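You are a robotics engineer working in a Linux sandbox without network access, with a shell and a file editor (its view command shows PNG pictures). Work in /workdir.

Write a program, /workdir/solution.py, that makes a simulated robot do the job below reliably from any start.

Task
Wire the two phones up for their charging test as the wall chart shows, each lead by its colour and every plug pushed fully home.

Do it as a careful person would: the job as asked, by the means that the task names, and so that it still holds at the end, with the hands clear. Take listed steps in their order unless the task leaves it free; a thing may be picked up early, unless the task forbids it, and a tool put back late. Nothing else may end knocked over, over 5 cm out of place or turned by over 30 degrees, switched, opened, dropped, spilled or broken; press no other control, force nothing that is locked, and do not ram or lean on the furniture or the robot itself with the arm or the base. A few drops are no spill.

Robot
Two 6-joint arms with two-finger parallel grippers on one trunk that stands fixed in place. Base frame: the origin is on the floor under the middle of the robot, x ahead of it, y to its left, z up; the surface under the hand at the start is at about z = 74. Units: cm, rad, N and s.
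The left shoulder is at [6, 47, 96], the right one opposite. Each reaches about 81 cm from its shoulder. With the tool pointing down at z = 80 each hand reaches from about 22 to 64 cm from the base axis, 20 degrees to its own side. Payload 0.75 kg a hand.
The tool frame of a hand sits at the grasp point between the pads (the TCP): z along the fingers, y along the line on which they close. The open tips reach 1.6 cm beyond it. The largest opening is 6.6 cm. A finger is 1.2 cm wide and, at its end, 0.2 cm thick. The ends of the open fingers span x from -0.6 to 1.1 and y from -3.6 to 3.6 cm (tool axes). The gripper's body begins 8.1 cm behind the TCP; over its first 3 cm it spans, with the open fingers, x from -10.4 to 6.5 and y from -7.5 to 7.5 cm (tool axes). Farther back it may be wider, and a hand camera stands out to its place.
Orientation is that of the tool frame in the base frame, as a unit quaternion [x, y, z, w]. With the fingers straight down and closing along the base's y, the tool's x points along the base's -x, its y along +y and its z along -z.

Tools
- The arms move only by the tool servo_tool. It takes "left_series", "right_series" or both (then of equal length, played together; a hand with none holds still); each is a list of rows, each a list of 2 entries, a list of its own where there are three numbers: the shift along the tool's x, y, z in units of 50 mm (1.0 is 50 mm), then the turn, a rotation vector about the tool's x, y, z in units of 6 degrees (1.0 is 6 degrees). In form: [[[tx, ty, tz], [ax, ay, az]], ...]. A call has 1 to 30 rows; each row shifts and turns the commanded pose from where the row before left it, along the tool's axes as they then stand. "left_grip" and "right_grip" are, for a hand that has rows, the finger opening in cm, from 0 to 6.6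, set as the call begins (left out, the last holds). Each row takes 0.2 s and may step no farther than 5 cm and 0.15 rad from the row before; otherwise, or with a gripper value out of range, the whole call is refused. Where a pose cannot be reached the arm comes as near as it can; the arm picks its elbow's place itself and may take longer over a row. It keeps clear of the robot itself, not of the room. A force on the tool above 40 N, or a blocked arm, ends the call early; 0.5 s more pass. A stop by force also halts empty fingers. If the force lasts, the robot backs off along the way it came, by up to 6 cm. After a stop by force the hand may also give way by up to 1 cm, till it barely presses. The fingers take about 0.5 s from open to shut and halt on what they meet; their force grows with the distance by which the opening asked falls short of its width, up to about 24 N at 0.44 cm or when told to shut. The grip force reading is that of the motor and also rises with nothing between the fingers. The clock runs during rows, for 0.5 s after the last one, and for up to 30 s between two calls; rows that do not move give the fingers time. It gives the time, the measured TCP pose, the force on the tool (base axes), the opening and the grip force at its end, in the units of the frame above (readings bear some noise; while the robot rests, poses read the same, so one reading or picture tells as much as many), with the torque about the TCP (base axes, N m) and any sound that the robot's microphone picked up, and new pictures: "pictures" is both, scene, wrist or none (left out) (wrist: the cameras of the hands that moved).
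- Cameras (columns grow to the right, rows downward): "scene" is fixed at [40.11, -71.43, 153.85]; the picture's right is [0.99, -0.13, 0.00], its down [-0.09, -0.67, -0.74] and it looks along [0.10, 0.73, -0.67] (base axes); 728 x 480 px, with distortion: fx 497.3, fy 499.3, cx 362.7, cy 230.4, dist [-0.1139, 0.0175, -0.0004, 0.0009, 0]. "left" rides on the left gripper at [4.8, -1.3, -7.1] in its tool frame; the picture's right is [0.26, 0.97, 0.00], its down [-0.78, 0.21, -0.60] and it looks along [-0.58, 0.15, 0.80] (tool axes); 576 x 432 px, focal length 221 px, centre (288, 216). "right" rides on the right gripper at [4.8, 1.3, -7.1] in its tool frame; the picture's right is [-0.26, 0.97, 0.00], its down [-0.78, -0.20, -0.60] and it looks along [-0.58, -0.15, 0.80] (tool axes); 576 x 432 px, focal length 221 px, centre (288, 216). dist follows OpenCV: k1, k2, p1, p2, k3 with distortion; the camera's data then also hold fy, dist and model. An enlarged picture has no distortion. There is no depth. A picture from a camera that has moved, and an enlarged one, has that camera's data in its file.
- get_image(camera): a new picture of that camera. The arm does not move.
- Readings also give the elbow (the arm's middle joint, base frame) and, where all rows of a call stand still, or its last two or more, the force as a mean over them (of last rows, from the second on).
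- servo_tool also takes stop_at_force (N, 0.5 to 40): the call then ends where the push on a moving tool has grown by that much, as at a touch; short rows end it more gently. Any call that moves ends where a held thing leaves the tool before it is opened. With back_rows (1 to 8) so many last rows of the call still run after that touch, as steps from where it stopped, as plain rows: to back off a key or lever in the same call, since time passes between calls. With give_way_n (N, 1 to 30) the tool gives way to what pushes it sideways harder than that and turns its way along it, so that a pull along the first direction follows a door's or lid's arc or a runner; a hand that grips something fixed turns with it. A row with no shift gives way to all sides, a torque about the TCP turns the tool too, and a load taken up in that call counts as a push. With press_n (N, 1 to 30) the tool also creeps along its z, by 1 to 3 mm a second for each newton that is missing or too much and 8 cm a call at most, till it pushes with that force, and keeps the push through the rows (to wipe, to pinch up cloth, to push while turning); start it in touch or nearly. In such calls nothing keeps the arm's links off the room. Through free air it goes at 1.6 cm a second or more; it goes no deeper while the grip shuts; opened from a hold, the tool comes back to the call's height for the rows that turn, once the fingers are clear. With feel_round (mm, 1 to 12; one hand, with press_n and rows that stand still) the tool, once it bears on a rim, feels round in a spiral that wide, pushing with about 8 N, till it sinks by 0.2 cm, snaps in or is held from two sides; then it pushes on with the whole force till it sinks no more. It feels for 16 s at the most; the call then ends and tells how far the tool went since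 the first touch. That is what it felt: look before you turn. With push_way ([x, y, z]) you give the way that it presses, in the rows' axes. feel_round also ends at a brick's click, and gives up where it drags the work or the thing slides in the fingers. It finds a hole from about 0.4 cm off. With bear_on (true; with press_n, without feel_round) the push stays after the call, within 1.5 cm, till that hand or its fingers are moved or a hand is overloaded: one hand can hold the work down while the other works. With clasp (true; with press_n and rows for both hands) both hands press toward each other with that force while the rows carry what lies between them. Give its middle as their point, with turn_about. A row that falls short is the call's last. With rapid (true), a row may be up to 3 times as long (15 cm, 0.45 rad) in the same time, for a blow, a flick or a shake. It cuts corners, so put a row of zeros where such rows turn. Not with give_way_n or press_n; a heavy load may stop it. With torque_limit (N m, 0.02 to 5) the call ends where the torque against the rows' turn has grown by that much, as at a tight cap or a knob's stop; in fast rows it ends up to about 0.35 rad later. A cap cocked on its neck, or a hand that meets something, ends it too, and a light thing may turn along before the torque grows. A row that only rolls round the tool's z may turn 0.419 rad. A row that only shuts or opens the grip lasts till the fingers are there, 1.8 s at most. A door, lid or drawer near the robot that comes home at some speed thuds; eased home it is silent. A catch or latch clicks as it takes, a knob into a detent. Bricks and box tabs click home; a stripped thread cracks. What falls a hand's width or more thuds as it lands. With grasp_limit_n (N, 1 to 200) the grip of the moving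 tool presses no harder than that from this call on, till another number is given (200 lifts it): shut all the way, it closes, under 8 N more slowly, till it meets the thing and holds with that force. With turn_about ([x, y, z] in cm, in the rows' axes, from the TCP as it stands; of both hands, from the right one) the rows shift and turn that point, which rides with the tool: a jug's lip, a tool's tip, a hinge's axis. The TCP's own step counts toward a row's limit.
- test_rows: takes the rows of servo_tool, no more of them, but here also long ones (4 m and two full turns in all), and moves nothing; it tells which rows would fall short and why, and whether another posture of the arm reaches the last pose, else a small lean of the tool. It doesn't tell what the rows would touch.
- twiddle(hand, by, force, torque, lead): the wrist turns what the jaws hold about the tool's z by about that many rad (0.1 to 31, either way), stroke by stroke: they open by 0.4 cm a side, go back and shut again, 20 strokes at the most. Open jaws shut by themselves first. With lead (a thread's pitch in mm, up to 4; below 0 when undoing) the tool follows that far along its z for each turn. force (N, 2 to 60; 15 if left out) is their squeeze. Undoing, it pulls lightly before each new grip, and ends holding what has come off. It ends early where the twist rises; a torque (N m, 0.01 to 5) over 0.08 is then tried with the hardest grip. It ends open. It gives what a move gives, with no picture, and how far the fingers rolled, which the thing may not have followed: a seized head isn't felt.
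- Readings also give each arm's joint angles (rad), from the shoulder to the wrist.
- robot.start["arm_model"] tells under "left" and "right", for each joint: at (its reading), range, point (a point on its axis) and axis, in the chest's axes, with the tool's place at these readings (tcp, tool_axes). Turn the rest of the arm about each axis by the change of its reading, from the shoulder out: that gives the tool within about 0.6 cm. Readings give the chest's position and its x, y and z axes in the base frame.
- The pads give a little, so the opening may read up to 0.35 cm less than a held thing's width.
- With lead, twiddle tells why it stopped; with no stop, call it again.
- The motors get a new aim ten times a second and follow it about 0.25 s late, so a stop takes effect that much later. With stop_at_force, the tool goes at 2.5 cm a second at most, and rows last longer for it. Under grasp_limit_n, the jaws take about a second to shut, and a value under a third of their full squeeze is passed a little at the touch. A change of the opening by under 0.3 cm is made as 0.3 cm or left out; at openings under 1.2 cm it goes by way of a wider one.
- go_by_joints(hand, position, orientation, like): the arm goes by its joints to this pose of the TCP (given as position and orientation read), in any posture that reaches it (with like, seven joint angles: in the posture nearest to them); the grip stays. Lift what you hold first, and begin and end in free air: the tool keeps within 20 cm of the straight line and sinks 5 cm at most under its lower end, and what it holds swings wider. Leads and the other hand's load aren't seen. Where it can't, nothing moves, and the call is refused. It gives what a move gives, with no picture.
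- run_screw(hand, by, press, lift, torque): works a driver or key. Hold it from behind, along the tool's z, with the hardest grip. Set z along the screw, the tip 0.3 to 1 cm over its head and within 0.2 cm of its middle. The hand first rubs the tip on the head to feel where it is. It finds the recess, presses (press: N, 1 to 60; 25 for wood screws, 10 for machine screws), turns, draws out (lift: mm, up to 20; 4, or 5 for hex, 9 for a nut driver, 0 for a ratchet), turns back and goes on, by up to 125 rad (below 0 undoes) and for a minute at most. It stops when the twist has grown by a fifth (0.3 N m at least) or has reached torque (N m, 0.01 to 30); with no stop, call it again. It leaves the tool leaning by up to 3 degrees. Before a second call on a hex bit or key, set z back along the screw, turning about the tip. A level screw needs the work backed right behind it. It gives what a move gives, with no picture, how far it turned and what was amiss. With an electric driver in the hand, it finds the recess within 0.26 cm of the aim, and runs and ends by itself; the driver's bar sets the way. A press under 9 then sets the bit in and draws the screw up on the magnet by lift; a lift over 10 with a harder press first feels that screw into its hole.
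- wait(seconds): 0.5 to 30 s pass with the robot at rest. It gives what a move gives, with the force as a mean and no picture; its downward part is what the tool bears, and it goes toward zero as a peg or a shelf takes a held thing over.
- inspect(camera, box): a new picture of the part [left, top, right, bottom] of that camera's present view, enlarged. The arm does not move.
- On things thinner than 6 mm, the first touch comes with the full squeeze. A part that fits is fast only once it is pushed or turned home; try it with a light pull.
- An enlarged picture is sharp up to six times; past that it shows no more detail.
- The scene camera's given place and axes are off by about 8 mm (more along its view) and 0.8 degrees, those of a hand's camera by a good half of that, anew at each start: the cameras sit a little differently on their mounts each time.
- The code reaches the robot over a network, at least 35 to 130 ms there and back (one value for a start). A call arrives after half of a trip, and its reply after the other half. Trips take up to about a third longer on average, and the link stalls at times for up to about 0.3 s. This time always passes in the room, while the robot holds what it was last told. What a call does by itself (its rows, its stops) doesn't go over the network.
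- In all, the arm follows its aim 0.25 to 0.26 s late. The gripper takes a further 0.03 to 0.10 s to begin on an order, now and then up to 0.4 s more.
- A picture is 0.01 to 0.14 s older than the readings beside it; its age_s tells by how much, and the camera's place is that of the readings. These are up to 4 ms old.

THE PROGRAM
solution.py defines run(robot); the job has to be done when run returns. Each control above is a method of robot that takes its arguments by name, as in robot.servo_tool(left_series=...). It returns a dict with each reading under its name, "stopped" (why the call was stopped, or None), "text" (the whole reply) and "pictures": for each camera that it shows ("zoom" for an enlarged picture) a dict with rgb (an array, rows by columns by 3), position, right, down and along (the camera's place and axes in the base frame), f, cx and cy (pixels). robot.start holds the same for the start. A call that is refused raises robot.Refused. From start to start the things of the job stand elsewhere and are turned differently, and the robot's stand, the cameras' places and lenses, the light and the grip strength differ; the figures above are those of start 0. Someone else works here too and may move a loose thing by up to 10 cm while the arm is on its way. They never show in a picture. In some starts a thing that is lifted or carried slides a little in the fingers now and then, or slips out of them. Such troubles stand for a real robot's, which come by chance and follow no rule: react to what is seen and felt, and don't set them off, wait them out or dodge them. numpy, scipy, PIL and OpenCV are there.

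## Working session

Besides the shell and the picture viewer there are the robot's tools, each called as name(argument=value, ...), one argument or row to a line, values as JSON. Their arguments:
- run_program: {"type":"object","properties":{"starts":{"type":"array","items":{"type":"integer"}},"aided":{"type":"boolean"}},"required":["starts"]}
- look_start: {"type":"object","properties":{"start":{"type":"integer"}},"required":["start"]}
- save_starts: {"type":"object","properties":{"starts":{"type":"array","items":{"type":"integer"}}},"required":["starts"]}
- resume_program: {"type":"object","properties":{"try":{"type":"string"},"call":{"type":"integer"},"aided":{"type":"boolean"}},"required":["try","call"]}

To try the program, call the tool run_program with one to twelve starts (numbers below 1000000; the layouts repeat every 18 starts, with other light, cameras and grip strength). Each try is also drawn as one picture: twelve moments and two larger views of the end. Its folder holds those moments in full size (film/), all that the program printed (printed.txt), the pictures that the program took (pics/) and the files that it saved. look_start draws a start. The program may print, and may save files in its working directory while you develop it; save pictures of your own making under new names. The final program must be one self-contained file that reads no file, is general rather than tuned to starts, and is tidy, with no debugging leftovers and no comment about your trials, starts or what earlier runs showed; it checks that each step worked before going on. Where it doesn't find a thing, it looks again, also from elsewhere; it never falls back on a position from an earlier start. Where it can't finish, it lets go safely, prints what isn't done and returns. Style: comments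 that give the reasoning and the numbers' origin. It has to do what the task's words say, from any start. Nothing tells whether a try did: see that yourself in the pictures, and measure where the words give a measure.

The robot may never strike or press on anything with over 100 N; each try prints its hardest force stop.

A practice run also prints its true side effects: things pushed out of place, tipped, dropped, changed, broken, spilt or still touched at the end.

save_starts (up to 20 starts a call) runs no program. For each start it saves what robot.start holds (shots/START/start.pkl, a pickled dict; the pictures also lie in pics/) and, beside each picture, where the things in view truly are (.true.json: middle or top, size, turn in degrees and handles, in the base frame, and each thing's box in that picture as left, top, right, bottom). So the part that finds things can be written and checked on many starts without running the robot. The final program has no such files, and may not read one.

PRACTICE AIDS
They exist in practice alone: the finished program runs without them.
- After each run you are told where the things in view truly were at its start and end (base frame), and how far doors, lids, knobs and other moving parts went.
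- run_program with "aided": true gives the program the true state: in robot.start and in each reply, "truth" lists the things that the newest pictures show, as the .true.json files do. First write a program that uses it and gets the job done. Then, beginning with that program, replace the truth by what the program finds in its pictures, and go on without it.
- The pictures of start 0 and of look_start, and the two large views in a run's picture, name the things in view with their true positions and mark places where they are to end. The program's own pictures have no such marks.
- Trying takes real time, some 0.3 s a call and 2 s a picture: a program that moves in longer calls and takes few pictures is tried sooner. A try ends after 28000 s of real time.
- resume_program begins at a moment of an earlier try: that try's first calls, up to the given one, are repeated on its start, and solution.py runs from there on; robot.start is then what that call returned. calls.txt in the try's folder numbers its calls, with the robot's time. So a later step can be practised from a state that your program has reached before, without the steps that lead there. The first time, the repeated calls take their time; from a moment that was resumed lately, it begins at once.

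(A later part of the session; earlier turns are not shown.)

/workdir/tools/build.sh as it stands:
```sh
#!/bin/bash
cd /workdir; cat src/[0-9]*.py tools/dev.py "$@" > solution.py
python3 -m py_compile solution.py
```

```bash
cd /workdir && diff -u old/src_054/60_job.py src/60_job.py; diff -u old/src_054/55_overview.py src/55_overview.py
```

```text
--- old/src_054/60_job.py	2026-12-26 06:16:42.908614548 +0000
+++ src/60_job.py	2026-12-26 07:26:15.190315985 +0000
@@ -137,7 +137,8 @@
                     hold_merit, _ = helper.best_hold(end, end.socket() @ end.grip(pitch), holds)
                     merit = np.sqrt(merit) * (0.1 + hold_merit)
                 if merit > 0:
-                    ways.append((merit, pitch, end.roll))
+                    # What did not work with one grip may with another.
+                    ways.append((merit * 0.8 ** end.tried.count(pitch), pitch, end.roll))
         end.roll = 0
         return sorted(ways, reverse=True)
 
@@ -176,10 +177,11 @@
 
     def plug_in(self, hand, end, overview):
         plug = overview.plugs[end]
+        end.tried.append(end.pitch)
         try:
             plug = self.use(hand).grasp(end, plug, end.pitch)
             hand.lift()
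-            hand.check_grip(end)
+            hand.check_grip(end, plug)
             hand.bring(end)
             self.seat(hand, end, hand.put_in)
         finally:
@@ -195,8 +197,9 @@
         # Upright fingers have their whole ends at one height, which a high grip needs.
         high = overview.crowded[end] or end.snagged
         pitches = (82, 72, 87, 64, 56, 48, 40) if high else (64, 56, 76, 85, 48, 40)
+        by_cord = end.fumbles > 1 or high and end.setbacks < 3 and overview.under_bow(end)
         grips = [(hand, pitch) for hand in (overview.hand, overview.hand.twin) for pitch in pitches
-                 if end.fumbles < 2 and hand.taking_merit(plug @ end.grip(pitch)) > 0.05]
+                 if not by_cord and hand.taking_merit(plug @ end.grip(pitch)) > 0.05]
         for place in filter(will_do, places):
             for hand, pitch in grips:
                 if hand.taking_merit(place @ end.grip(pitch)) > 0.1:
@@ -213,12 +216,12 @@
         self.draw_aside(end, overview)
 
     def draw_aside(self, end, overview):
-        """Move a plug by its cord, where the mat is bare on both sides of that."""
+        """Move a plug by its cord, where the mat is bare on both sides of that and no bow is behind the fingers."""
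         end.fumbles, plug = 0, levelled(overview.plugs[end])
 
         def room(behind):
             fingers = carry(plug, spots(-behind - np.array([1.8, 2.6]), (-1.3, 1.3), 0))
-            return min(0.5, overview.plan.room(fingers).min())
+            return min(0.5, overview.plan.room(fingers).min(), -overview.enclosed(fingers).max())
         for behind, pitch in itertools.product(sorted((3, 5, 7), key=room, reverse=True), (56, 72)):
             grip = shift(x=-behind) @ end.grip(pitch)
             for hand in (overview.hand, overview.hand.twin):
--- old/src_054/55_overview.py	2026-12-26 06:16:42.908667078 +0000
+++ src/55_overview.py	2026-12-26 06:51:21.392161495 +0000
@@ -67,7 +67,7 @@
                 view = self.hand.look_at(carry(middle, spots((-3, 3), (-3, 3), 0)))
                 rival, fit = self.identify(view, end, middle)
                 shape = rival.shape
-                keep(fit); note(self.hand, "loose", end.colour, shape.name, six(fit.pose), [round(fit.share, 2)], fit.count, crowded(view, shape, fit.pose), overlaid(view, shape, fit.pose), filled(view, shape, fit.pose))  #dev
+                keep(fit); note(self.hand, "loose", end.colour, shape.name, six(fit.pose), [round(fit.share, 2)], fit.count, crowded(view, shape, fit.pose), overlaid(view, shape, fit.pose, 15), filled(view, shape, fit.pose))  #dev
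                 if fit.share > 0.55 and fit.count > 45 and filled(view, shape, fit.pose):
                     lying = upright(*fit.pose[:2, 3], TABLE + shape.height / 2, heading(fit.pose))
                     found.append((shape, lying @ turn("x", rival.roll_for(fit.pose)), crowded(view, shape, fit.pose)))
@@ -93,6 +93,16 @@
         far = self.plugs.get(end.partner, end.partner.socket())
         return np.vstack([carry(end.socket(), spots(-np.arange(13.0), 0, 0)), bow(end.socket(), far)])
 
+    def enclosed(self, points):
+        """How deep (cm) each point lies within the bow of a lead that is in at both ends; below 0 outside it.
+
+        Such a bow is foreseen to 2 cm, and has no more slack than that: fingers that leave it low pull a plug out.
+        """
+        bows = [np.float32(bow(end.socket(), end.partner.socket())[:, :2])
+                for end in self.ends if end.home and end.partner.home]
+        return np.array([max((cv2.pointPolygonTest(line, (x, y), True) for line in bows), default=-np.inf)
+                         for x, y, _ in np.reshape(points, (-1, 3))])
+
     def leeway(self, end):
         """How far this end's plug lies from the cords of other leads that are in. Over 6 cm it is all the same."""
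         return min([6.0] + [nearest(waist(self.plugs[end]), self.course(other))
@@ -130,8 +140,8 @@
         return (upper, lower) if pieces[upper][0] > 1 else None
 
     def covered_by(self, end):
-        """The plugs that have to make way for this end, unless moved twice already."""
-        y = end.socket()[1, 3]
+        """The plugs that have to make way for this end, unless moved twice already (thrice, if it closes a bow)."""
+        y, most = end.socket()[1, 3], 2 + end.partner.home
 
         def in_way(other, plug):
             if other.colour == end.colour:
@@ -139,7 +149,7 @@
             # The plug that is to go in next has to come over this lead's finished bow from outside.
             enclosed = other.after is end and end.partner.home and end.spans(plug)
             return enclosed or other in self.beyond(end, y) or nearest(waist(plug), self.course(end)) < 3.0
-        return [other for other, plug in self.plugs.items() if other.moves < 2 and in_way(other, plug)]
+        return [other for other, plug in self.plugs.items() if other.moves < most and in_way(other, plug)]
 
     def shuts_in(self, end):
         """Would this end close its bow round a loose plug whose socket is outside it, or leave no other choice?
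@@ -154,9 +164,14 @@
         """1 if this end goes to the left of its partner, else -1."""
         return 1 if end.socket()[1, 3] > end.partner.socket()[1, 3] else -1
 
+    def under_bow(self, end):
+        """Does this plug lie in the back of a closed bow, with its cord to be had outside?"""
+        body, cord = self.enclosed(carry(self.plugs[end], spots((-1.6, -9), 0, 0)))
+        return cord < -2 < body
+
     def hemmed_in(self, end):
-        """Should this plug first be moved from where it lies? After two moves only failed grips count."""
-        return end.snagged or end.fumbles > 1 or self.crowded[end] and end.moves < 2
+        """Should this plug first be moved from where it lies? After a few moves only failed grips count."""
+        return end.snagged or end.fumbles > 1 or self.crowded[end] and end.moves < (5 if self.under_bow(end) else 2)
 
     def hindrance(self, end):
         """0 if this end can go in now. Worst of all is to carry it across its own lead."""
@@ -195,6 +210,9 @@
             worth += 2 * np.clip(np.sign(plug[1, 3] - y) * (places[:, 1] - y), -3, 3)
             if end.after.partner.home:
                 worth += 2 * np.clip(self.side(end.after) * (places[:, 1] - end.after.socket()[1, 3]), -3, 3)
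+        # Its cord may run under the bow that it lies in, and would take that along.
+        if self.enclosed(waist(plug)) > 0:
+            worth += 2 * np.clip(self.enclosed(waists), -3, 2)
         worth -= (1 - 0.7 * pull) * np.linalg.norm(places - plug[:3, 3], axis=1) / 6
         worth -= pull * np.abs(places[:, 1] - socket[1, 3]) / 12
         return [upright(*places[index], heading(socket)) for index in np.argsort(-worth)[:300:3]]
```

```bash
cd /workdir && cat src/60_job.py
```

```text
# ---------------------------------------------------------------------------
# The job.
# ---------------------------------------------------------------------------


def wall_chart(supply, meter, holder):
    """The leads' ends in pairs, each with its socket."""
    ends = [End("red", BANANA, meter, "PLUS"), End("red", BANANA, supply, "PLUS"),
            End("black", BANANA, supply, "MINUS"), End("black", BANANA, meter, "MINUS"),
            End("blue", WIDE, meter, "OUT B"), End("blue", SMALL, holder, "blue phone"),
            End("white", WIDE, meter, "OUT A"), End("white", SMALL, holder, "white phone")]
    for index, end in enumerate(ends):
        end.partner = ends[index ^ 1]
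    # The two USB leads have to cross. In this order the white one stays on top, and they do not get linked.
    for earlier, later in ((4, 6), (6, 5), (5, 7)):
        ends[later].after = ends[earlier]
    return ends


def fit_offsets(hands, devices, sightings):
    """Set the joints' offsets and the devices' poses so that the sightings agree. Gives how far each still misses.

    The joints read up to 6 degrees wrong, which puts the hand up to 4 cm off.
    But the devices stand still and level on the table, whichever hand sees
    them from wherever. A sighting is (hand, device, told pose, joint readings,
    device's pose in the tool's frame), and should be good to 0.2 cm and 0.7 degrees.
    """
    def misses(values):
        for hand, offsets in zip(hands, values[:12].reshape(2, 6)):
            hand.set_offsets(offsets)
        for device, (x, y, degrees) in zip(devices, values[12:].reshape(-1, 3)):
            device.pose = upright(x, y, TABLE, degrees)
        return np.array([twist(inverse(device.pose @ middle) @ told @ hand.chain.slant(angles) @ seen @ middle)
                         for hand, device, told, angles, seen in sightings]) / spread(0.2, 0.7)

    middle = shift(z=4)
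    first = np.r_[np.zeros(12), np.ravel([(*device.pose[:2, 3], heading(device.pose)) for device in devices])]
    best = least_squares(lambda values: np.r_[values[:12] / np.radians(3), misses(values).ravel()], first,
                         loss="soft_l1", x_scale="jac").x
    return np.abs(misses(best)).max(1)


# The hand's (pitch, yaw, roll) in degrees for sighting the meter and its own device, spread over those of the work.
METER_SIGHTS = ((48, -20, 0), (72, 0, 0), (58, 15, -25), (60, -25, 30))
OWN_SIGHTS = ((46, 0, 0), (64, -20, 20))
MOST_SETBACKS = 6


class Job:
    def __init__(self, robot):
        self.devices = supply, self.meter, holder = [Device(name) for name in ("supply", "meter", "holder")]
        self.ends = wall_chart(*self.devices)
        self.hands = left, right = [Hand(robot, side, self.devices) for side in ("left", "right")]
        left.twin, right.twin = right, left
        # Each hand watches over the leads between the meter and the device on its own side.
        self.own = {left: supply, right: holder}
        self.watcher = right  # the hand on whose side the work goes on
        self.calibrated = False
        self.end = None  # the end in hand

    def use(self, hand):
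        """Only one arm moves about over the bench at a time."""
        hand.twin.park()
        hand.parked = False
        return hand

    def waiting(self):
        return [end for end in self.ends if not end.home and end.setbacks < MOST_SETBACKS]

    # -- Finding --------------------------------------------------------------

    def calibrate(self):
        """Find the devices and the arms' offsets, and once more if the sightings do not agree."""
        for _ in range(2):
            sightings = []
            for hand in self.hands:
                self.use(hand).survey([self.meter, self.own[hand]])
                for device, sights in ((self.meter, METER_SIGHTS), (self.own[hand], OWN_SIGHTS)):
                    seen = [hand.sight(device, *angles) for angles in sights if device.sure]
                    sightings += [(hand, device, *sighting) for sighting in seen if sighting]
            self.survey()
            note_sightings(self, sightings)  #dev
            if all(sum(sighting[0] is hand for sighting in sightings) >= 3 for hand in self.hands):
                misses = fit_offsets(self.hands, self.devices, sightings)
                note(None, "CALIBRATED", misses, *(np.degrees(hand.chain.offsets) for hand in self.hands), *(six(d.pose) for d in self.devices))  #dev
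                self.calibrated = np.percentile(misses, 80) < 3.5
                if self.calibrated:
                    return
        raise Setback("the devices cannot be made out well enough")

    def survey(self):
        """Find the devices that are in doubt. What the nearer hand cannot find, the other looks for."""
        for anything in (False, True):
            for hand in (self.watcher, self.watcher.twin):
                missing = [device for device in self.devices
                           if not device.sure and (anything or device in (self.meter, self.own[hand]))]
                if missing:
                    self.use(hand).survey(missing)
        for device in self.devices:
            if device.pose is None:
                raise Setback(f"the {device.name} is not to be seen")
            device.level()
            device.sure = True

    # -- Choosing -------------------------------------------------------------

    def options(self, hand):
        """The ends on this hand's side that are due and whose plugs it sees: (hindrance, end, overview)."""
        waiting = self.waiting()
        ends = [end for end in waiting if end.wing == hand.sign and end.after not in waiting]
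        if not ends:
            return []
        overview = Overview(self.use(hand), self.ends, (self.meter.pose + self.own[hand].pose)[1, 3] / 2)
        seen = [end for end in ends if end in overview.plugs]
        note(hand, "OPTIONS", [(e.colour, e.device.name, int(overview.hindrance(e))) for e in seen])  #dev
        for end in ends if not seen else ():
            end.setbacks += 2
            end.trouble = "the plug is not to be seen"
            # It may have stayed in the socket's mouth at the last try. The check at the end will show that.
            end.home = end.hand is not None and end.setbacks < MOST_SETBACKS
        return [(overview.hindrance(end) + 0.6 * end.setbacks, end, overview) for end in seen]

    def ways(self, hand, end):
        """The ways in which this hand can put this end in, with the other one's help at the meter.

        Each is (merit, pitch, roll), the best first. Under 40 degrees of pitch
        the hand's camera would sweep the table.
        """
        ways, helper = [], hand.twin
        holds = helper.holds(self.meter) if end.device is self.meter else None
        for end.roll in (0, -15, 15, -30, 30) if end.shape.round else (0,):
            for pitch in range(40, 77, 6):
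                merit = hand.putting_merit(end, pitch)
                if merit > 0 and holds:
                    hold_merit, _ = helper.best_hold(end, end.socket() @ end.grip(pitch), holds)
                    merit = np.sqrt(merit) * (0.1 + hold_merit)
                if merit > 0:
                    # What did not work with one grip may with another.
                    ways.append((merit * 0.8 ** end.tried.count(pitch), pitch, end.roll))
        end.roll = 0
        return sorted(ways, reverse=True)

    def best_way(self, end, ways, plug):
        """Of both hands' ways, the best for a plug that lies at `plug`: (merit, hand, pitch, roll)."""
        best = (0.0, None, 0, 0)
        for hand in self.hands:
            takings = {}
            for merit, pitch, roll in ways[hand]:
                if merit > best[0]:
                    if pitch not in takings:
                        takings[pitch] = np.sqrt(max(0.0, hand.taking_merit(plug @ end.grip(pitch))))
                    if merit * takings[pitch] > best[0]:
                        best = (merit * takings[pitch], hand, pitch, roll)
        return best

    # -- Doing ----------------------------------------------------------------

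    def seat(self, hand, end, push):
        """Run `push` on the held plug, with the other hand on the meter if it goes there, and let go."""
        end.hand, helper, hold = hand, hand.twin, None
        if end.device is self.meter:
            _, hold = helper.best_hold(end, end.socket() @ inverse(hand.held), helper.holds(self.meter))
        try:
            if hold is not None:
                helper.hold_down(hold)
            push(end)
            end.home = True
        finally:
            hand.relax()
            if not end.home:
                hand.draw_out(end)
            if hold is not None:
                helper.release()
        hand.let_go(end)

    def plug_in(self, hand, end, overview):
        plug = overview.plugs[end]
        end.tried.append(end.pitch)
        try:
            plug = self.use(hand).grasp(end, plug, end.pitch)
            hand.lift()
            hand.check_grip(end, plug)
            hand.bring(end)
            self.seat(hand, end, hand.put_in)
        finally:
            if hand.held is not None:
                # A bare spot gives the next try a better start.
                hand.put_down(end, next((place for place in overview.spots_for(end, 0)
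                                         if hand.taking_merit(place @ end.grip(end.pitch)) > 0.1), plug))

    def lay_aside(self, end, overview, places, will_do=lambda place: True):
        """Move a plug to the first of these places that will do, with whichever hand can."""
        self.end, plug = end, overview.plugs[end]
        end.moves += 1
        # Upright fingers have their whole ends at one height, which a high grip needs.
        high = overview.crowded[end] or end.snagged
        pitches = (82, 72, 87, 64, 56, 48, 40) if high else (64, 56, 76, 85, 48, 40)
        by_cord = end.fumbles > 1 or high and end.setbacks < 3 and overview.under_bow(end)
        grips = [(hand, pitch) for hand in (overview.hand, overview.hand.twin) for pitch in pitches
                 if not by_cord and hand.taking_merit(plug @ end.grip(pitch)) > 0.05]
        for place in filter(will_do, places):
            for hand, pitch in grips:
                if hand.taking_merit(place @ end.grip(pitch)) > 0.1:
                    note(hand, "ASIDE", end, six(plug), six(place), pitch, high)  #dev
                    try:
                        self.use(hand).grasp(end, plug, pitch, high)
                        hand.lift(3.0 if high else 0.0)
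                    finally:
                        if hand.held is not None:
                            hand.put_down(end, place)
                    return
        if grips:
            raise Setback("there is no place to lay the plug aside")
        self.draw_aside(end, overview)

    def draw_aside(self, end, overview):
        """Move a plug by its cord, where the mat is bare on both sides of that and no bow is behind the fingers."""
        end.fumbles, plug = 0, levelled(overview.plugs[end])

        def room(behind):
            fingers = carry(plug, spots(-behind - np.array([1.8, 2.6]), (-1.3, 1.3), 0))
            return min(0.5, overview.plan.room(fingers).min(), -overview.enclosed(fingers).max())
        for behind, pitch in itertools.product(sorted((3, 5, 7), key=room, reverse=True), (56, 72)):
            grip = shift(x=-behind) @ end.grip(pitch)
            for hand in (overview.hand, overview.hand.twin):
                if hand.taking_merit(plug @ grip) > 0.05:
                    note(hand, "DRAW", end, six(plug), six(grip), [room(b) for b in (3, 5, 7)])  #dev
                    return self.use(hand).draw_back(end, plug, grip)
        raise Setback("the plug cannot be reached")

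    def connect(self, end, overview):
        """Put this end's plug in, or else clear the way for that."""
        self.end, covered, tangle = end, overview.covered_by(end), overview.tangle()
        if tangle:
            upper, past = tangle
            return self.lay_aside(upper, overview, overview.spots_for(upper, 0, past=past))
        if overview.hemmed_in(end):
            return self.lay_aside(end, overview, overview.spots_for(end, 0))
        if covered:
            return self.lay_aside(covered[0], overview, overview.spots_for(covered[0], 0, (end, end.partner)))
        ways = {hand: self.ways(hand, end) for hand in self.hands}
        ideal = max((way[0] for way in sum(ways.values(), [])), default=0)
        merit, hand, end.pitch, end.roll = self.best_way(end, ways, overview.plugs[end])
        note(overview.hand, "PLAN", end, merit, hand and hand.side, end.pitch, end.roll, ideal)  #dev
        # A way that is far worse than the ideal one is not worth the move that it saves.
        if merit > 0.4 * ideal / (1 + end.moves):
            return self.plug_in(hand, end, overview)
        if not ideal or end.moves > 4:
            raise Setback("the socket cannot be reached with the plug")
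        end.roll = 0

        def will_do(place):
            # Let go, the plug swings away from its partner by up to 40 degrees as the lead straightens.
            swung = place @ turn("z", 35 * overview.side(end))
            return all(self.best_way(end, ways, plug)[0] > 0.5 * ideal for plug in (place, swung))
        return self.lay_aside(end, overview, overview.spots_for(end, 1), will_do)

    def step(self):
        """Do the least hindered end, staying on one side of the bench while that goes well."""
        if not self.calibrated:
            self.calibrate()
        self.survey()
        options = []
        for hand in (self.watcher, self.watcher.twin):
            if not any(option[0] == 0 for option in options):
                options += self.options(hand)
        if options:
            least, end, overview = min(options, key=lambda option: option[0])
            # A plug creeps when its partner is moved, so of the two the one nearer to another cord goes first.
            pair = [other for hindrance, other, _ in options if hindrance == least and other.colour == end.colour]
            if len(pair) > 1: note(overview.hand, "PAIR", [(e.colour, e.device.name, round(float(overview.leeway(e)), 1)) for e in pair])  #dev
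            self.watcher = overview.hand
            self.connect(min(pair, key=overview.leeway), overview)

    def check(self, end):
        """Look whether this plug is still home and square, and push it home again if it is not. True if it was."""
        self.survey()
        self.end, hand = end, self.use(end.hand)
        depths = []
        for seen in (hand.see_seated(end, nearer) for nearer in (0, 3)):
            if seen is not None:
                # The depth is seen to 0.1 cm, and a cord's pull leans a USB plug that is home by some degrees.
                if seen[0, 3] > -0.15 and seen[0, 0] > np.cos(np.radians(9)):
                    return True
                depths.append(seen[0, 3])
        end.trouble = "it has come loose"
        end.setbacks += 1
        if depths:
            hand.grasp_at_socket(end, np.mean(depths))
        end.home = False
        try:
            if depths:
                self.seat(hand, end, hand.put_back_in)
        finally:
            if hand.held is not None:
                hand.put_down(end, end.device.pose @ shift(-8, end.place[1, 3], end.shape.height / 2))
        return False

    def attempt(self, action, *arguments):
        """Run one step. After a setback the devices are sought anew, as one of them may have been moved."""
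        self.end = None
        try:
            return action(*arguments)
        except (Setback, ValueError, cv2.error) as setback:
            # A picture that shows too little can leave a fit with nothing to solve, which counts the same.
            note(self.hands[0], "SETBACK", self.end, setback)  #dev
            for end in [self.end] if self.end else self.waiting():
                end.setbacks += 1
                end.trouble = str(setback)
            for device in self.devices:
                device.sure = False
            return False

    def do(self):
        for _ in range(4):
            while self.waiting():
                self.attempt(self.step)
            seated = sorted((end for end in self.ends if end.home),
                            key=lambda end: (end.hand.parked, end.socket()[1, 3]))
            doubtful = [end for end in seated if not self.attempt(self.check, end)]
            if not doubtful and all(end.home for end in self.ends):
                break
            # An end that was given up gets half as many tries again, now that the others are out of its way.
            for end in self.ends:
                end.setbacks = min(end.setbacks, MOST_SETBACKS // 2)
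        for hand in self.hands:
            self.attempt(hand.park)
        for end in self.ends:
            if not end.home or end in doubtful:
                print(f"Not done: {end}: {end.trouble}.")


def run(robot):
    robot = Log(robot)  #dev
    Job(robot).do()
    finish(robot)  #dev
```

```bash
cd /workdir && cat src/50_hand.py
```

```text
# ---------------------------------------------------------------------------
# A hand at work.
# ---------------------------------------------------------------------------

DOWN = np.array([0.0, 0.0, -1.0])
PAD_GIVE = 0.1  # by so much the opening reads less than a held plug's width
CARRY_HEIGHT = 7.0  # of a plug's axis: over the plugs that are in, yet no long fall if it slips
WIGGLE = (3, -3, 3, -3)  # degrees of roll during a push, which take off some of the friction
LOOKOUT_HEIGHT = 11.0  # from here the camera sees the row of sockets under the shut fingers

# The hand as balls (x, y, z, radius) in tool axes: the fingers' backs and
# knuckles, the rail that they slide on, the two cameras and the wrist.
HAND_BALLS = np.array(
    [(-0.19 - 0.36 * back, y * (1 + 0.25 * back), 1.6 - back, 0.0) for back in range(7) for y in (-0.8, 0.8)]
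    + [(x, y, -6.0, 1.9) for x in (-1, 1) for y in (-1.8, 1.8)] + [(0, y, -9.8, 2.2) for y in (-5.4, -2, 2, 5.4)]
    + [(4.8, 0, -8.5, 1.9), (-8.2, 0, -10, 2.6), (-4.5, 0, -11, 2.3), (0, 0, -13, 3.5), (0, 0, -19, 3.5)])
BULKY = HAND_BALLS[:, 3] > 0
# Points on and between the backs of the fingers, when they are open for a plug.
OPEN_FINGERS = np.array([(-0.19 - 0.36 * back, y * (1.7 + 0.33 * back), 1.6 - back)
                         for back in range(7) for y in np.linspace(-1, 1, 7)])


def hands_apart(tools, other):
    """The gaps (cm) between a hand at each of these poses and the other one."""
    middles = carry_all(tools, HAND_BALLS[:, :3])
    return np.min([np.linalg.norm(middles - middle, axis=-1) - HAND_BALLS[:, 3] - radius
                   for middle, radius in zip(carry(other, HAND_BALLS[:, :3]), HAND_BALLS[:, 3])], axis=(0, -1))


class Hand(Arm):
    """An arm at work on the bench.

    Its readings stay some millimetres off, differently in each posture. So the
    last steps are steered by close views that hold both the plug and its goal.
    """

    def __init__(self, robot, side, devices):
        super().__init__(robot, side)
        self.find_mount(robot.start["pictures"][side])
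        self.devices = devices
        self.sign = 1 if side == "left" else -1
        self.parking = shift(28, 38 * self.sign, 104) @ hand_axes(90)
        self.ready = self.chain.posture(shift(35, 15 * self.sign, 98) @ hand_axes(90), BENT)
        self.parked = False
        self.held = None  # the plug's pose in the tool's frame
        self.drag = np.zeros(6)  # the load that the joints' friction alone shows
        self.pressing = np.zeros(6)  # the force and torque last asked for
        self.way_back = []

    # -- Getting about --------------------------------------------------------

    def go(self, *targets, **options):
        if not self.travel(*targets, **options):
            raise Setback(f"a move ended early ({self.stop})")

    def rise(self):
        """Back away from the devices and up, from wherever the hand is, to where the arm can move freely."""
        x, _, z = self.tool[:3, 3]
        if z < 92:
            back = shift(x=-min(3.0, max(0.0, x - 40))) @ self.tool
            # On the table the fingers would rake up cords.
            clear = shift(z=1.0 if z < TABLE + 3 else 0.0)
            self.move(clear @ self.tool, shift(z=1.5) @ clear @ back, shift(x=-1, z=94 - z) @ back, step=2.5)
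        if self.angles[2] < STRAIGHT_ELBOW + 0.1 and self.tool[2, 3] > 92:
            self.fold(self.parking)

    def park(self):
        """Go out of the other arm's way. High up, the hand can point down only on its own side of the middle."""
        for _ in range(3):
            if not self.parked:
                self.rise()
                clear = shift(30, self.sign * max(12, self.sign * self.tool[1, 3]), 102) @ hand_axes(90)
                self.parked = self.travel(clear, self.parking, grip=FULL_OPEN)
        if not self.parked:
            raise Setback(f"the {self.side} arm cannot get out of the way")

    def clearance(self, tools, balls=HAND_BALLS):
        """The least gap (cm) between the hand at this pose, or at each of many, and a device."""
        middles = carry_all(np.asarray(tools), balls[:, :3])
        gaps = []
        for device in self.devices:
            for box in DEVICE_BOXES[device.name]:
                outside = np.maximum(carry(inverse(device.pose), middles) @ box[:, :3].T + box[:, 3], 0)
                gaps.append(np.linalg.norm(outside, axis=-1) - balls[:, 3])
        return np.min(gaps, axis=(0, -1))

    def ease_of(self, *targets):
        """How well the arm can take these poses: 1 at best, 0 or less if it cannot."""
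        worst, angles = 1.0, self.ready
        for target in targets:
            if worst > 0:
                angles = self.chain.posture(target, angles)
                worst = min(worst, self.chain.ease(angles))
        return worst

    # -- Looking --------------------------------------------------------------

    def look_from(self, x, y, z, axes):
        """Bring the camera to this place, or as near as the arm can, and give its whole view."""
        self.rise()
        for nearer in (0, 5, 10, 15, 20):
            target = pose((x - nearer / 2, y + nearer * self.sign, z) - carry(axes, self.mount[:3, 3]), axes[:3, :3])
            if self.ease_of(target) > 0.1:
                # Hanging straight down, the hand takes a second to settle in its wrist's play, unseen by the readings.
                self.travel(target, rest=7, grip=FULL_OPEN)
                break
        return self.look()

    def look_down(self, x, y):
        """A view from high above (x, y). The camera is mounted 15 degrees askew, which the hand's roll takes out."""
        return self.look_from(x, y, 111, hand_axes(93) @ turn("z", 15 * self.sign))

    def survey(self, devices):
        """Find these devices, looking at their fronts from the likeliest place first and then from elsewhere."""
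        for y in (10, 24, -4, 36, -16):
            missing = [device for device in devices if not device.sure]
            if missing:
                view = self.look_from(29, y * self.sign, 101, hand_axes(58 if y < 15 else 68))
                for device in missing:
                    device.spot(view)

    def sight(self, device, pitch, yaw, roll):
        """Measure a device with the hand turned by these angles to its front, 26 cm off, where nothing is in the way.

        Gives the joints' readings and the device's pose in the tool's frame, or None.
        """
        device.level()
        facing = device.pose @ shift(z=4) @ turn("z", yaw * self.sign)
        eye = carry(facing @ turn("y", pitch - 10), (-26, 0, 0))
        axes = pose(axes=facing[:3, :3]) @ hand_axes(pitch) @ turn("z", roll * self.sign)
        if device.spot(self.look_from(*eye, axes)):
            view = self.look_at(carry(device.pose, DEVICE_OUTLINES[device.name].points), 1.0)
            if device.renew(view, 0.8):
                return self.told, self.angles, inverse(view.tool) @ device.pose
        return None

    def see_plug(self, end, guess, close=False):
        """Look for a plug that lies about `guess`, from over it or with the fingers `close` round it.

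        Gives its pose for gripping, or None if it shows too poorly.
        """
        reach, least = (0.6, 0.7) if close else (2.0, 0.5)
        view = self.look_at(carry(guess, end.shape.box), reach + 0.4)
        # It lies flat on the table, unless a cord lifts one end, or its own cord twists it up on one edge.
        middle = (-end.shape.length / 2, 0, 0)
        guess = levelled(guess)
        guesses = turned(guess, 8, 1, "z", middle) + turned(guess, 10, 2, "y", middle)[1:]
        rolled = [[other] for other in turned(guess, 22, 2, "x")[1:]]

        def search(groups):
            starts = end.coloured_starts(view, groups, reach)
            return best_fit(view, end.outline, starts, spread(0.3, (2, 3, 4)), 0.15, True)
        fit = search([guesses] if end.shape.round else [guesses] + rolled)
        if end.shape.round and fit.share < 0.75:
            # Beside a shadow, a square plug that lies flat has much the outline of a rolled one.
            other = search(rolled)
            fit = other if other.share > fit.share + 0.15 else fit
        keep(fit); note(self, "plug", six(fit.pose), "off", (fit.pose - guess)[:3, 3], fit.share, fit.count)  #dev
        if close and fit.in_view > 30 and fit.share < 0.3:
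            raise Setback("the plug has been pushed aside")
        if fit.share < least or fit.count < 20 or fit.share < 0.9 and end.right_way_round(view, fit) is not fit:
            note(self, "no plug")  #dev
            return None
        # Its shadow makes a black plug seem lower and more tilted than the table lets it be.
        centre = carry(fit.pose, middle)
        lift = centre[2] - TABLE - end.shape.height / 2
        centre -= min(lift, 0) * (view.eye - centre) / (view.eye - centre)[2]
        yaw, pitch, _ = Rotation.from_matrix(fit.pose[:3, :3]).as_euler("ZYX", degrees=True)
        most = np.degrees(max(lift, 0) / (end.shape.length / 2))
        tilt = turn("y", np.clip(pitch, -most, most)) @ turn("x", end.roll_for(fit.pose))
        return upright(*centre, yaw) @ tilt @ shift(x=-middle[0])

    def check_opening(self, end):
        if abs(self.opening + PAD_GIVE - end.shape.width) > 0.2:
            note(self, "opening", self.opening)  #dev
            raise Setback("the plug is not in the fingers")

    def fit_held(self, view, outline_of, starts, reach):
        """Between flat pads the plug can only slide along them and pivot."""
        trust = spread((reach, reach / 5, reach), (4 * reach, 12 * reach, 4 * reach))
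        fit = best_fit(view, outline_of, starts, trust, 0.12, any_colour=True)
        keep(fit)  #dev
        change = inverse(self.held) @ inverse(view.tool) @ fit.pose  #dev
        if np.abs(twist(change) * [1, 1, 1, 3, 3, 3]).max() > 0.12 or fit.share < 0.75: note(self, "held change", six(change), fit.share, fit.count, self.opening)  #dev
        if fit.share > 0.5 and fit.count >= 12:
            self.held = inverse(view.tool) @ fit.pose
        return fit.share > 0.5

    def find_held(self, end):
        """Measure afresh how the plug sits in the fingers, where all of its outline shows. Gives the view."""
        self.check_opening(end)
        view = self.look_at(carry(self.tool @ self.held, end.shape.box), 0.6)
        guesses = turned(view.tool @ self.held, 4, 6, "y", (-end.shape.length / 2, 0, 0))
        if not self.fit_held(view, end.outline, end.starts(view, guesses, 0.5), 0.4):
            raise Setback("the plug cannot be made out in the fingers")
        return view

    def tip(self, end):
        """The pose of the held plug's tip in the socket's frame."""
        return inverse(end.socket()) @ self.tool @ self.held @ shift(x=end.shape.tip)

    def see_socket(self, end, reach, follow=True):
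        """Measure the device anew, `follow` small shifts of the held plug, and give the tip's pose."""
        self.check_opening(end)
        view = self.look_at(np.vstack([carry(self.tool @ self.held, end.shape.box), end.front()]))
        if follow and not self.fit_held(view, end.outline_at_socket, [view.tool @ self.held], 0.15):
            raise Miss("the plug has shifted in the fingers")
        end.device.renew(view, reach, (end.shape, view.tool @ self.held))
        note(self, "tip", six(self.tip(end)), end.device.fit)  #dev
        return self.tip(end)

    def see_seated(self, end, nearer):
        """Look at a plug that was put in. Gives its pose in the socket's frame, or None if it is gone."""
        self.rise()
        lookout = shift(x=nearer) @ self.lookout(end, inverse(end.grip(end.pitch)))
        self.go(shift(z=3) @ lookout, lookout, rest=2, grip=FULL_OPEN)
        end.device.renew(self.look_at(end.front(), 1.5), 2.0)
        view = self.look_at(carry(end.socket(), end.shape.box), 2.5)
        end.device.renew(view, 0.2)
        # Its tip keeps the plug at the socket. It may stand out, and a pin lets it roll, a short tip sag or lean.
        if end.shape.round:
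            play, tilts = (10, 1.5, 1.5), turned(np.eye(4), 22, 2, "x")
        else:
            play, tilts = (3, 6, 6), turned(np.eye(4), 12, 1) + turned(turn("y", -12), 12, 1)
        guesses = (end.socket() @ tilt @ shift(x=-out) for out in (0, 0.2, end.shape.tip / 2) for tilt in tilts)
        fit = best_fit(view, end.outline_at_socket, guesses, spread((0.4, 0.06, 0.06), play), 0.25, any_colour=True)
        keep(fit); note(self, "SEATED", end, six(inverse(end.socket()) @ fit.pose), fit.share, fit.count, end.device.fit)  #dev
        return inverse(end.socket()) @ fit.pose if fit.share > 0.55 else None

    # -- Taking a plug --------------------------------------------------------

    @staticmethod
    def hover(taking):
        """Back along the fingers from a grip: the camera sees little that is straight below the hand."""
        return shift(z=2.5) @ taking @ shift(z=-6.5)

    def taking_merit(self, taking):
        """How good this pose is for taking a plug from the table: 1 at best, 0 or less if impossible."""
        merit, hover = min(1.0, self.clearance(taking) / 2.0), self.hover(taking)
        # A finger that comes down on a plug that is in, or on the first of its cord, levers it loose.
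        fingers = carry(taking, OPEN_FINGERS)
        for end in (end for device in self.devices for end in device.ends if end.home):
            root = carry(end.socket(), spots(-np.arange(0.5, 6.1, 0.5), 0, 0))
            merit = min(merit, nearest(fingers[fingers[:, 2] < TABLE + 5], root).min(initial=9) - 0.7)
        return min(merit, self.ease_of(shift(z=8) @ hover, hover, taking)) if merit > 0 else 0.0

    def putting_merit(self, end, pitch):
        """The same for putting the plug in with a grip at this pitch. It sits best in the fingers at 56 degrees."""
        grip = end.grip(pitch)
        seated = end.socket() @ grip
        # Shut on a plug that is home, the fingers are 0.7 cm from the front at best; the rest should keep 2 cm off.
        merit = min(1.0, self.clearance(seated) / 0.7, self.clearance(shift(x=-2) @ seated, HAND_BALLS[BULKY]) / 2.0)
        if merit > 0:
            merit = min(merit, self.ease_of(self.lookout(end, inverse(grip)), shift(x=-6) @ seated, seated))
        if end.colour == "black" and pitch < 46:
            # Seen at so grazing an angle, its top can glare as bright as the front behind it.
            merit *= 0.7
        return max(0.0, merit) * (1 - abs(pitch - 56) / 80) * (1 - abs(end.roll) / 120)

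    def close_on(self, end, plug, grip, gauge, way, see, leeway=0.3):
        """Come along `way` to this grip, its height right to `leeway` cm, and shut the fingers on a width in `gauge`.

        see(pose) gives the plug's pose anew.
        """
        aim = pose(-2.2 * way) @ plug @ grip
        for attempt in range(5):
            if not self.arrive(aim, way, 3.0):
                raise Setback(f"the move to the plug ended early ({self.stop})")
< truncated lines 271-300 >
... hover, rest=2, grip=end.shape.width + 1.8)
        return self.see_plug(end, plug)

    def grasp(self, end, plug, pitch, high=False):
        """Take hold of a loose plug. Gives the pose where it was.

        With a `high` grip the fingers' ends pass over a cord that lies beside it.
        """
        def see(last):
            # A black plug shows poorly between the fingers. The last sight of it then stands.
            seen = self.see_plug(end, last, close=True)
            return last if seen is None else seen
        grip = shift(z=1.2 * CORD_WIDTH * high) @ end.grip(pitch)
        end.fumbles += 1
        plug = self.come_over(end, plug, grip)
        if plug is None:
            raise Setback("the plug is not where it was")
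        plug = self.close_on(end, plug, grip, end.shape.gauge, DOWN, see, 0.1 if high else 0.3)
        end.fumbles = 0
        return plug

    def draw_back(self, end, plug, grip):
        """With this grip on its cord, draw a plug that the fingers cannot take backward, and off the devices."""
        seen = self.come_over(end, plug, grip)
        plug = plug if seen is None else levelled(seen)
        self.close_on(end, plug, grip, CORD_GAUGE, DOWN, lambda last: last)
        self.relax()
        lifted = shift(z=1.2) @ self.aim
        self.move(lifted, pose(-6 * unit(plug[:3, 0] + (0.4, 0, 0))) @ lifted, step=1.0, rest=2)
        self.let_go(end)

    def grasp_at_socket(self, end, depth):
        """Take hold of a plug whose shoulder is at this depth. Set by the socket, the fingers square the plug."""
        def see(_):
            end.device.renew(self.look_at(end.front()), 1.0)
            return end.socket() @ shift(x=depth)
        grip = end.grip(end.pitch)
        self.play([], grip=end.shape.width + 2.4, rest=2)
        # From behind, which keeps the fingers off the supply's knobs.
        way = (end.socket() @ grip)[:3, 2]
        plug = self.close_on(end, end.socket() @ shift(x=depth), grip, end.shape.gauge, way, see)
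        self.relax()
        # Here it is the hand that gives way as the fingers shut.
        self.held = inverse(self.tool) @ plug

    def check_grip(self, end, plug):
        """Lay the plug back at `plug` if it has lifted another cord. Carried on, that would wind round a finger."""
        view = self.find_held(end)
        end.snagged = overlaid(view, end.shape, view.tool @ self.held, 12)
        if end.snagged:
            self.lower(plug)
            self.let_go(end)
            raise Setback("another cord lies across the plug")

    def lift(self, back=0.0):
        """Take the gripped plug off the table, first drawing it `back` cm out from under what may lie on it."""
        self.relax()
        out = pose(-back * (self.tool @ self.held)[:3, 0]) @ self.aim
        self.move(shift(z=0.8) @ self.aim, shift(z=1.0) @ out, shift(z=3.2) @ out, step=1.0, rest=2)

    def carry_to(self, goal):
        """Carry the lifted plug to this pose of the tool, far enough back to pass the devices."""
        lift = max(0.0, TABLE + CARRY_HEIGHT - (self.tool @ self.held)[2, 3])
        balls = np.vstack([HAND_BALLS, np.r_[carry(self.held, (1.0, 0, 0)), 1.0]])
        for back in (0, 3, 6, 9):
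            lifted = shift(-min(back, 3), 0, lift) @ self.tool
            between = shift(x=-back) @ displaced(lifted, difference(lifted, goal) / 2)
            way = [lifted, between, goal] if back else [lifted, goal]
            gaps = self.clearance(route(lifted, way, 2.0), balls)
            if gaps.min() > min(3.0, gaps[-1] - 0.3):
                break
        # Tipped down, the wrist stays bent where the arm would otherwise not get through.
        way = [max((tool @ turn("y", degrees) for degrees in (0, 10, 20)),
                   key=lambda tipped: min(0.3, self.ease_of(tipped))) for tool in way[:-1]]
        self.go(*way, goal, step=2.0, rest=2)

    def let_go(self, end):
        """Open the fingers and take them up and back. Going back, the hand drifts sideways by a centimetre."""
        back = -(self.tool @ self.held)[:3, 0]
        self.play([], grip=end.shape.width + 2.4, rest=3)
        self.held = None
        self.move(pose(0.6 * back) @ shift(z=1.8) @ self.aim, pose(3.5 * back) @ shift(z=5) @ self.aim, rest=2)

    def lower(self, plug):
        lying = shift(z=0.2) @ plug @ inverse(self.held)
        self.move(displaced(self.aim, difference(self.tool, lying)), step=1.0, rest=2)

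    def put_down(self, end, plug):
        """Lay the held plug on the table at this pose. The fingers are opened whatever happens."""
        try:
            if self.opening > 0.3:
                self.carry_to(shift(z=CARRY_HEIGHT - 1) @ plug @ inverse(self.held))
                self.lower(plug)
        finally:
            self.let_go(end)

    # -- Putting it in --------------------------------------------------------

    def lookout(self, end, held):
        return end.socket() @ shift(-end.shape.tip - 5.5, 0, LOOKOUT_HEIGHT - end.place[2, 3]) @ inverse(held)

    def tool_at(self, end, depth, offset=(0, 0)):
        """The tool's pose with the plug square to its socket, its tip `depth` cm inside and `offset` (y, z) aside."""
        return end.socket() @ shift(depth - end.shape.tip, *offset) @ inverse(self.held)

    def approach(self, end, depth, offset=(0, 0)):
        if self.clearance(self.tool_at(end, end.shape.tip)) < 0.15:
            raise Setback("the plug has slid too far in the fingers")
        aim = displaced(self.aim, difference(self.tool, self.tool_at(end, depth, offset)))
        if not self.arrive(aim, end.socket()[:3, 0], 2.0):
            raise Setback(f"the move to the socket ended early ({self.stop})")

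    def bring(self, end):
        """Carry the plug that was just lifted to 4.5 cm before its socket."""
        self.carry_to(self.lookout(end, self.held))
        self.see_socket(end, 2.0, follow=False)
        self.go(self.tool_at(end, -4.5), step=1.5)

    def slip(self, end):
        """The way (y, z of the socket) in which the tip slides over the front when it is driven against it.

        The arm is stiff along itself and soft across, so it gives way sideways.
        """
        rates = end.socket()[:3, :3].T @ self.chain.forward(self.angles)[1][:3]
        give = rates @ (rates / STIFFNESS).T
        return unit(-give[1:, 0] / give[0, 0])

    def sweep(self, end, across):
        """Let the tip slide over the hole, `across` cm beside its middle, so that it drops in.

        The hole leaves 0.5 mm all round, less than the arm can be placed to. A
        slide finds it from 1.2 mm beside its line and anywhere along it.
        Gives the tip's pose in the socket's frame.
        """
        along = self.slip(end)
        aside = np.array([-along[1], along[0]])
        offset = across * aside - 0.28 * along
        for _ in range(6):
            # Come in by stages: the depth is the least certain of what is seen.
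            first = self.tip(end)[0, 3] < -1.5
            self.approach(end, -0.9 if first else -0.45, offset)
            tip = self.see_socket(end, 0.6 if first else 0.4)
            miss = offset - tip[1:3, 3]
            if (abs(miss @ aside) < 0.1 and abs(miss @ along) < 0.16 and -0.7 < tip[0, 3] < -0.1
                    and np.abs(twist(tip)[3:]).max() < np.radians(2)):
                break
        self.drag, axes = self.load, end.socket()[:3, :3]
        steps = np.arange(0.13, 0.85 - tip[0, 3], 0.13)
        self.play([pose(axes @ (step, *(miss * min(1.0, step / 0.4)))) @ self.aim for step in steps], rest=3)
        tip = self.see_socket(end, 0.4)
        note(self, "SWEEP", across, along, tip[:3, 3], axes.T @ (self.load - self.drag)[:3])  #dev
        if np.hypot(*tip[1:3, 3]) > 0.35 or (tip[0, 3] < 0.35 and tip[1:3, 3] @ along > 0.2):
            raise Miss("the tip slid past the hole")
        return tip

    def bear(self, point, force, wiggle=()):
        """Press with `force` (N) at `point`, beyond the joints' drag. `wiggle`: degrees to roll the wrist by, in turn.

        The readings scatter by 1.5 N, so only part of what they show amiss is made good at a time.
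        """
        wanted = self.wrench(point, force)
        aim = self.sprung(self.aim, wanted - self.pressing + 0.6 * (self.pressing + self.load - self.drag))
        self.pressing = wanted
        return self.move(*(aim @ turn("z", degrees) for degrees in wiggle), aim, step=1.2, rest=3)

    def push_home(self, end, tip, enough=17):
        """Push straight, harder by steps, till the plug is heard to snap in, or is seen home under `enough` N.

        A plug snaps at 13 to 16 N, and the supply and the holder slide at about
        17. Leaning down adds to their grip on the mat.
        """
        self.pressing, self.sounds, start = self.drag - self.load, [], end.socket()
        # By 11.5 N a tip that is in the hole has gone on by a quarter of its length; one on the rim has not.
        least = min(tip[0, 3] + 0.14 * end.shape.tip, 0.6 * end.shape.tip)
        for force in (7, 10, 11.5, 13, 14, 15, 16, 17, 18.5, 20, 22):
            # In the hole's mouth the tip is steered to the middle.
            axes = end.socket()[:3, :3]
            sideways = -axes[:, 1:] @ unit(tip[1:3, 3]) if tip[0, 3] < 0.25 else DOWN
            point = carry(end.socket(), tip[:3, 3])
            went = self.bear(point, force * axes[:, 0] + 2.0 * sideways, WIGGLE)
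            if any("snap" in sound for sound in self.sounds):
                note(self, "push", force, tip[:3, 3], end.socket()[:3, :3].T @ (self.load - self.drag)[:3], True)  #dev
                # The catch takes 0.15 cm before the shoulder meets the front.
                self.bear(point, 13 * axes[:, 0] + 2.0 * DOWN, WIGGLE)
                return
            tip = self.see_socket(end, 0.5)
            slid = (inverse(start) @ end.socket())[0, 3]
            note(self, "push", force, tip[:3, 3], end.socket()[:3, :3].T @ (self.load - self.drag)[:3], "slid", slid)  #dev
            # Short of its catch, a plug stands out by 0.2 cm.
            if force >= enough and tip[0, 3] > end.shape.tip - 0.07:
                return
            if slid > 1.0:
                raise Setback("the device slides away before the plug is home")
            if not went or (force > 11 and tip[0, 3] < least) or (force > 8 and tip[0, 3] < 0.12):
                break
        raise Miss("the plug does not go in")

    def draw_out(self, end):
        """Back off from the socket, to where the plug hangs free."""
        self.relax()
        out = min(self.tip(end)[0, 3], -3.0)
        self.move(displaced(self.aim, difference(self.tool, self.tool_at(end, out))), step=0.7, rest=2)

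    def put_in(self, end):
        for across in (0, 0.1, -0.1, 0.19, -0.19):
            # From here the plug's shoulder shows against the plain front, below the socket.
            self.approach(end, -2.5)
            self.find_held(end)
            self.see_socket(end, 0.6, follow=False)
            try:
                return self.push_home(end, self.sweep(end, across))
            except Miss:
                note(self, "MISS", "")  #dev
                self.draw_out(end)
        raise Setback("the plug does not go in")

    def put_back_in(self, end):
        """Push a loosened plug home, or else put it in anew. One that was not out past its catch makes no sound."""
        try:
            self.drag = np.zeros(6)
            self.find_held(end)
            self.push_home(end, self.see_socket(end, 0.6, follow=False), 14)
        except Miss:
            note(self, "MISS", "")  #dev
            self.draw_out(end)
            self.put_in(end)

    # -- Holding the meter down -----------------------------------------------

    def holds(self, meter):
        """Tool poses within reach that set the fingers' ends on the meter's top, and their y on the meter."""
        depth, half, height = DEVICE_SIZES["meter"]
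        places = spots(np.linspace(2.5, depth - 2, 5), np.linspace(2 - half, half - 2, 9), height)
        points, shoulder = carry(meter.pose, places), self.chain.points[1]
        outward = np.degrees(np.arctan2(*(points.mean(0) - shoulder)[1::-1]))
        tools = []
        for inward, pitch, roll in spots((-15, 0, 15, 30, 45, 60), (20, 30, 42, 55), (-60, -30, 0, 30, 60)):
            axes = turn("z", outward - self.sign * inward) @ hand_axes(pitch) @ turn("z", roll)
            tools += [pose(point, axes[:3, :3]) for point in points - carry(axes, FINGER_NEAR)]
        tools, sides = np.array(tools), np.resize(places[:, 1], len(tools))
        # The wrist is 20 cm behind the TCP; at 60.6 cm from the shoulder the elbow is straight.
        near = np.linalg.norm(tools[:, :3, 3] - 20 * tools[:, :3, 2] - shoulder, axis=1) < 59
        return tools[near], sides[near]

    def best_hold(self, end, other, holds):
        """Where to press on the meter while the other hand is at `other`: (merit up to 1, tool pose or None).

        The nearer to the plug's line, the less the meter can turn about the fingers.
        """
        tools, sides = holds
        if len(tools):
            gaps = np.minimum(hands_apart(tools, other), 1.5 + self.clearance(tools, HAND_BALLS[BULKY]))
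            askew = np.abs(tools[:, 2, 1]) + np.abs(tools[:, 2, 2] + 0.67)
            merits = np.minimum(gaps, 5.0) / 5.0 * (1 - np.abs(sides - end.place[1, 3]) / 50 - askew / 5)
            for index in np.argsort(-merits)[:60]:
                if gaps[index] > 2.0 and self.ease_of(*self.hold_way(tools[index])) > 0.15:
                    self.gap = gaps[index]  #dev
                    return merits[index], tools[index]
        return 0.0, None

    def hold_way(self, tool):
        """From its own side and from above, over the supply's top."""
        above = shift(z=4.0) @ tool
        return [shift(-3, 14 * self.sign, 10) @ above, shift(z=5) @ above @ shift(z=-3), above, tool]

    def hold_down(self, tool):
        """Set the shut fingers on the meter and press down with 20 N, which trebles its grip on the mat."""
        self.parked = False
        self.way_back = self.hold_way(tool)[-2::-1]
        self.go(*self.way_back[::-1], grip=0, rest=2)
        self.move(displaced(self.aim, difference(self.tool, shift(z=-0.4) @ tool)), step=0.7, rest=2)
        note(self, "hold touch", difference(tool, self.tool)[:3], self.load[:3], self.gap)  #dev
        self.drag, self.pressing = np.zeros(6), -self.load
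        for force in (12, 20, 20):
            self.bear(carry(self.tool, FINGER_NEAR), force * DOWN)
        note(self, "hold", difference(tool, self.tool)[:3], self.load[:3])  #dev
        # Farther off its place than this, it could be in the other hand's way.
        if self.load[2] < 12 or np.linalg.norm(difference(tool, self.tool)[:3]) > 1.8:
            raise Setback("the other hand cannot hold the meter down")

    def release(self):
        self.relax()
        self.move(shift(z=3) @ self.aim)
        self.parked = self.travel(*self.way_back, self.parking)
```

```bash
cd /workdir && bash tools/build.sh && cp -r src old/src_058
```

```text
(no output)
```

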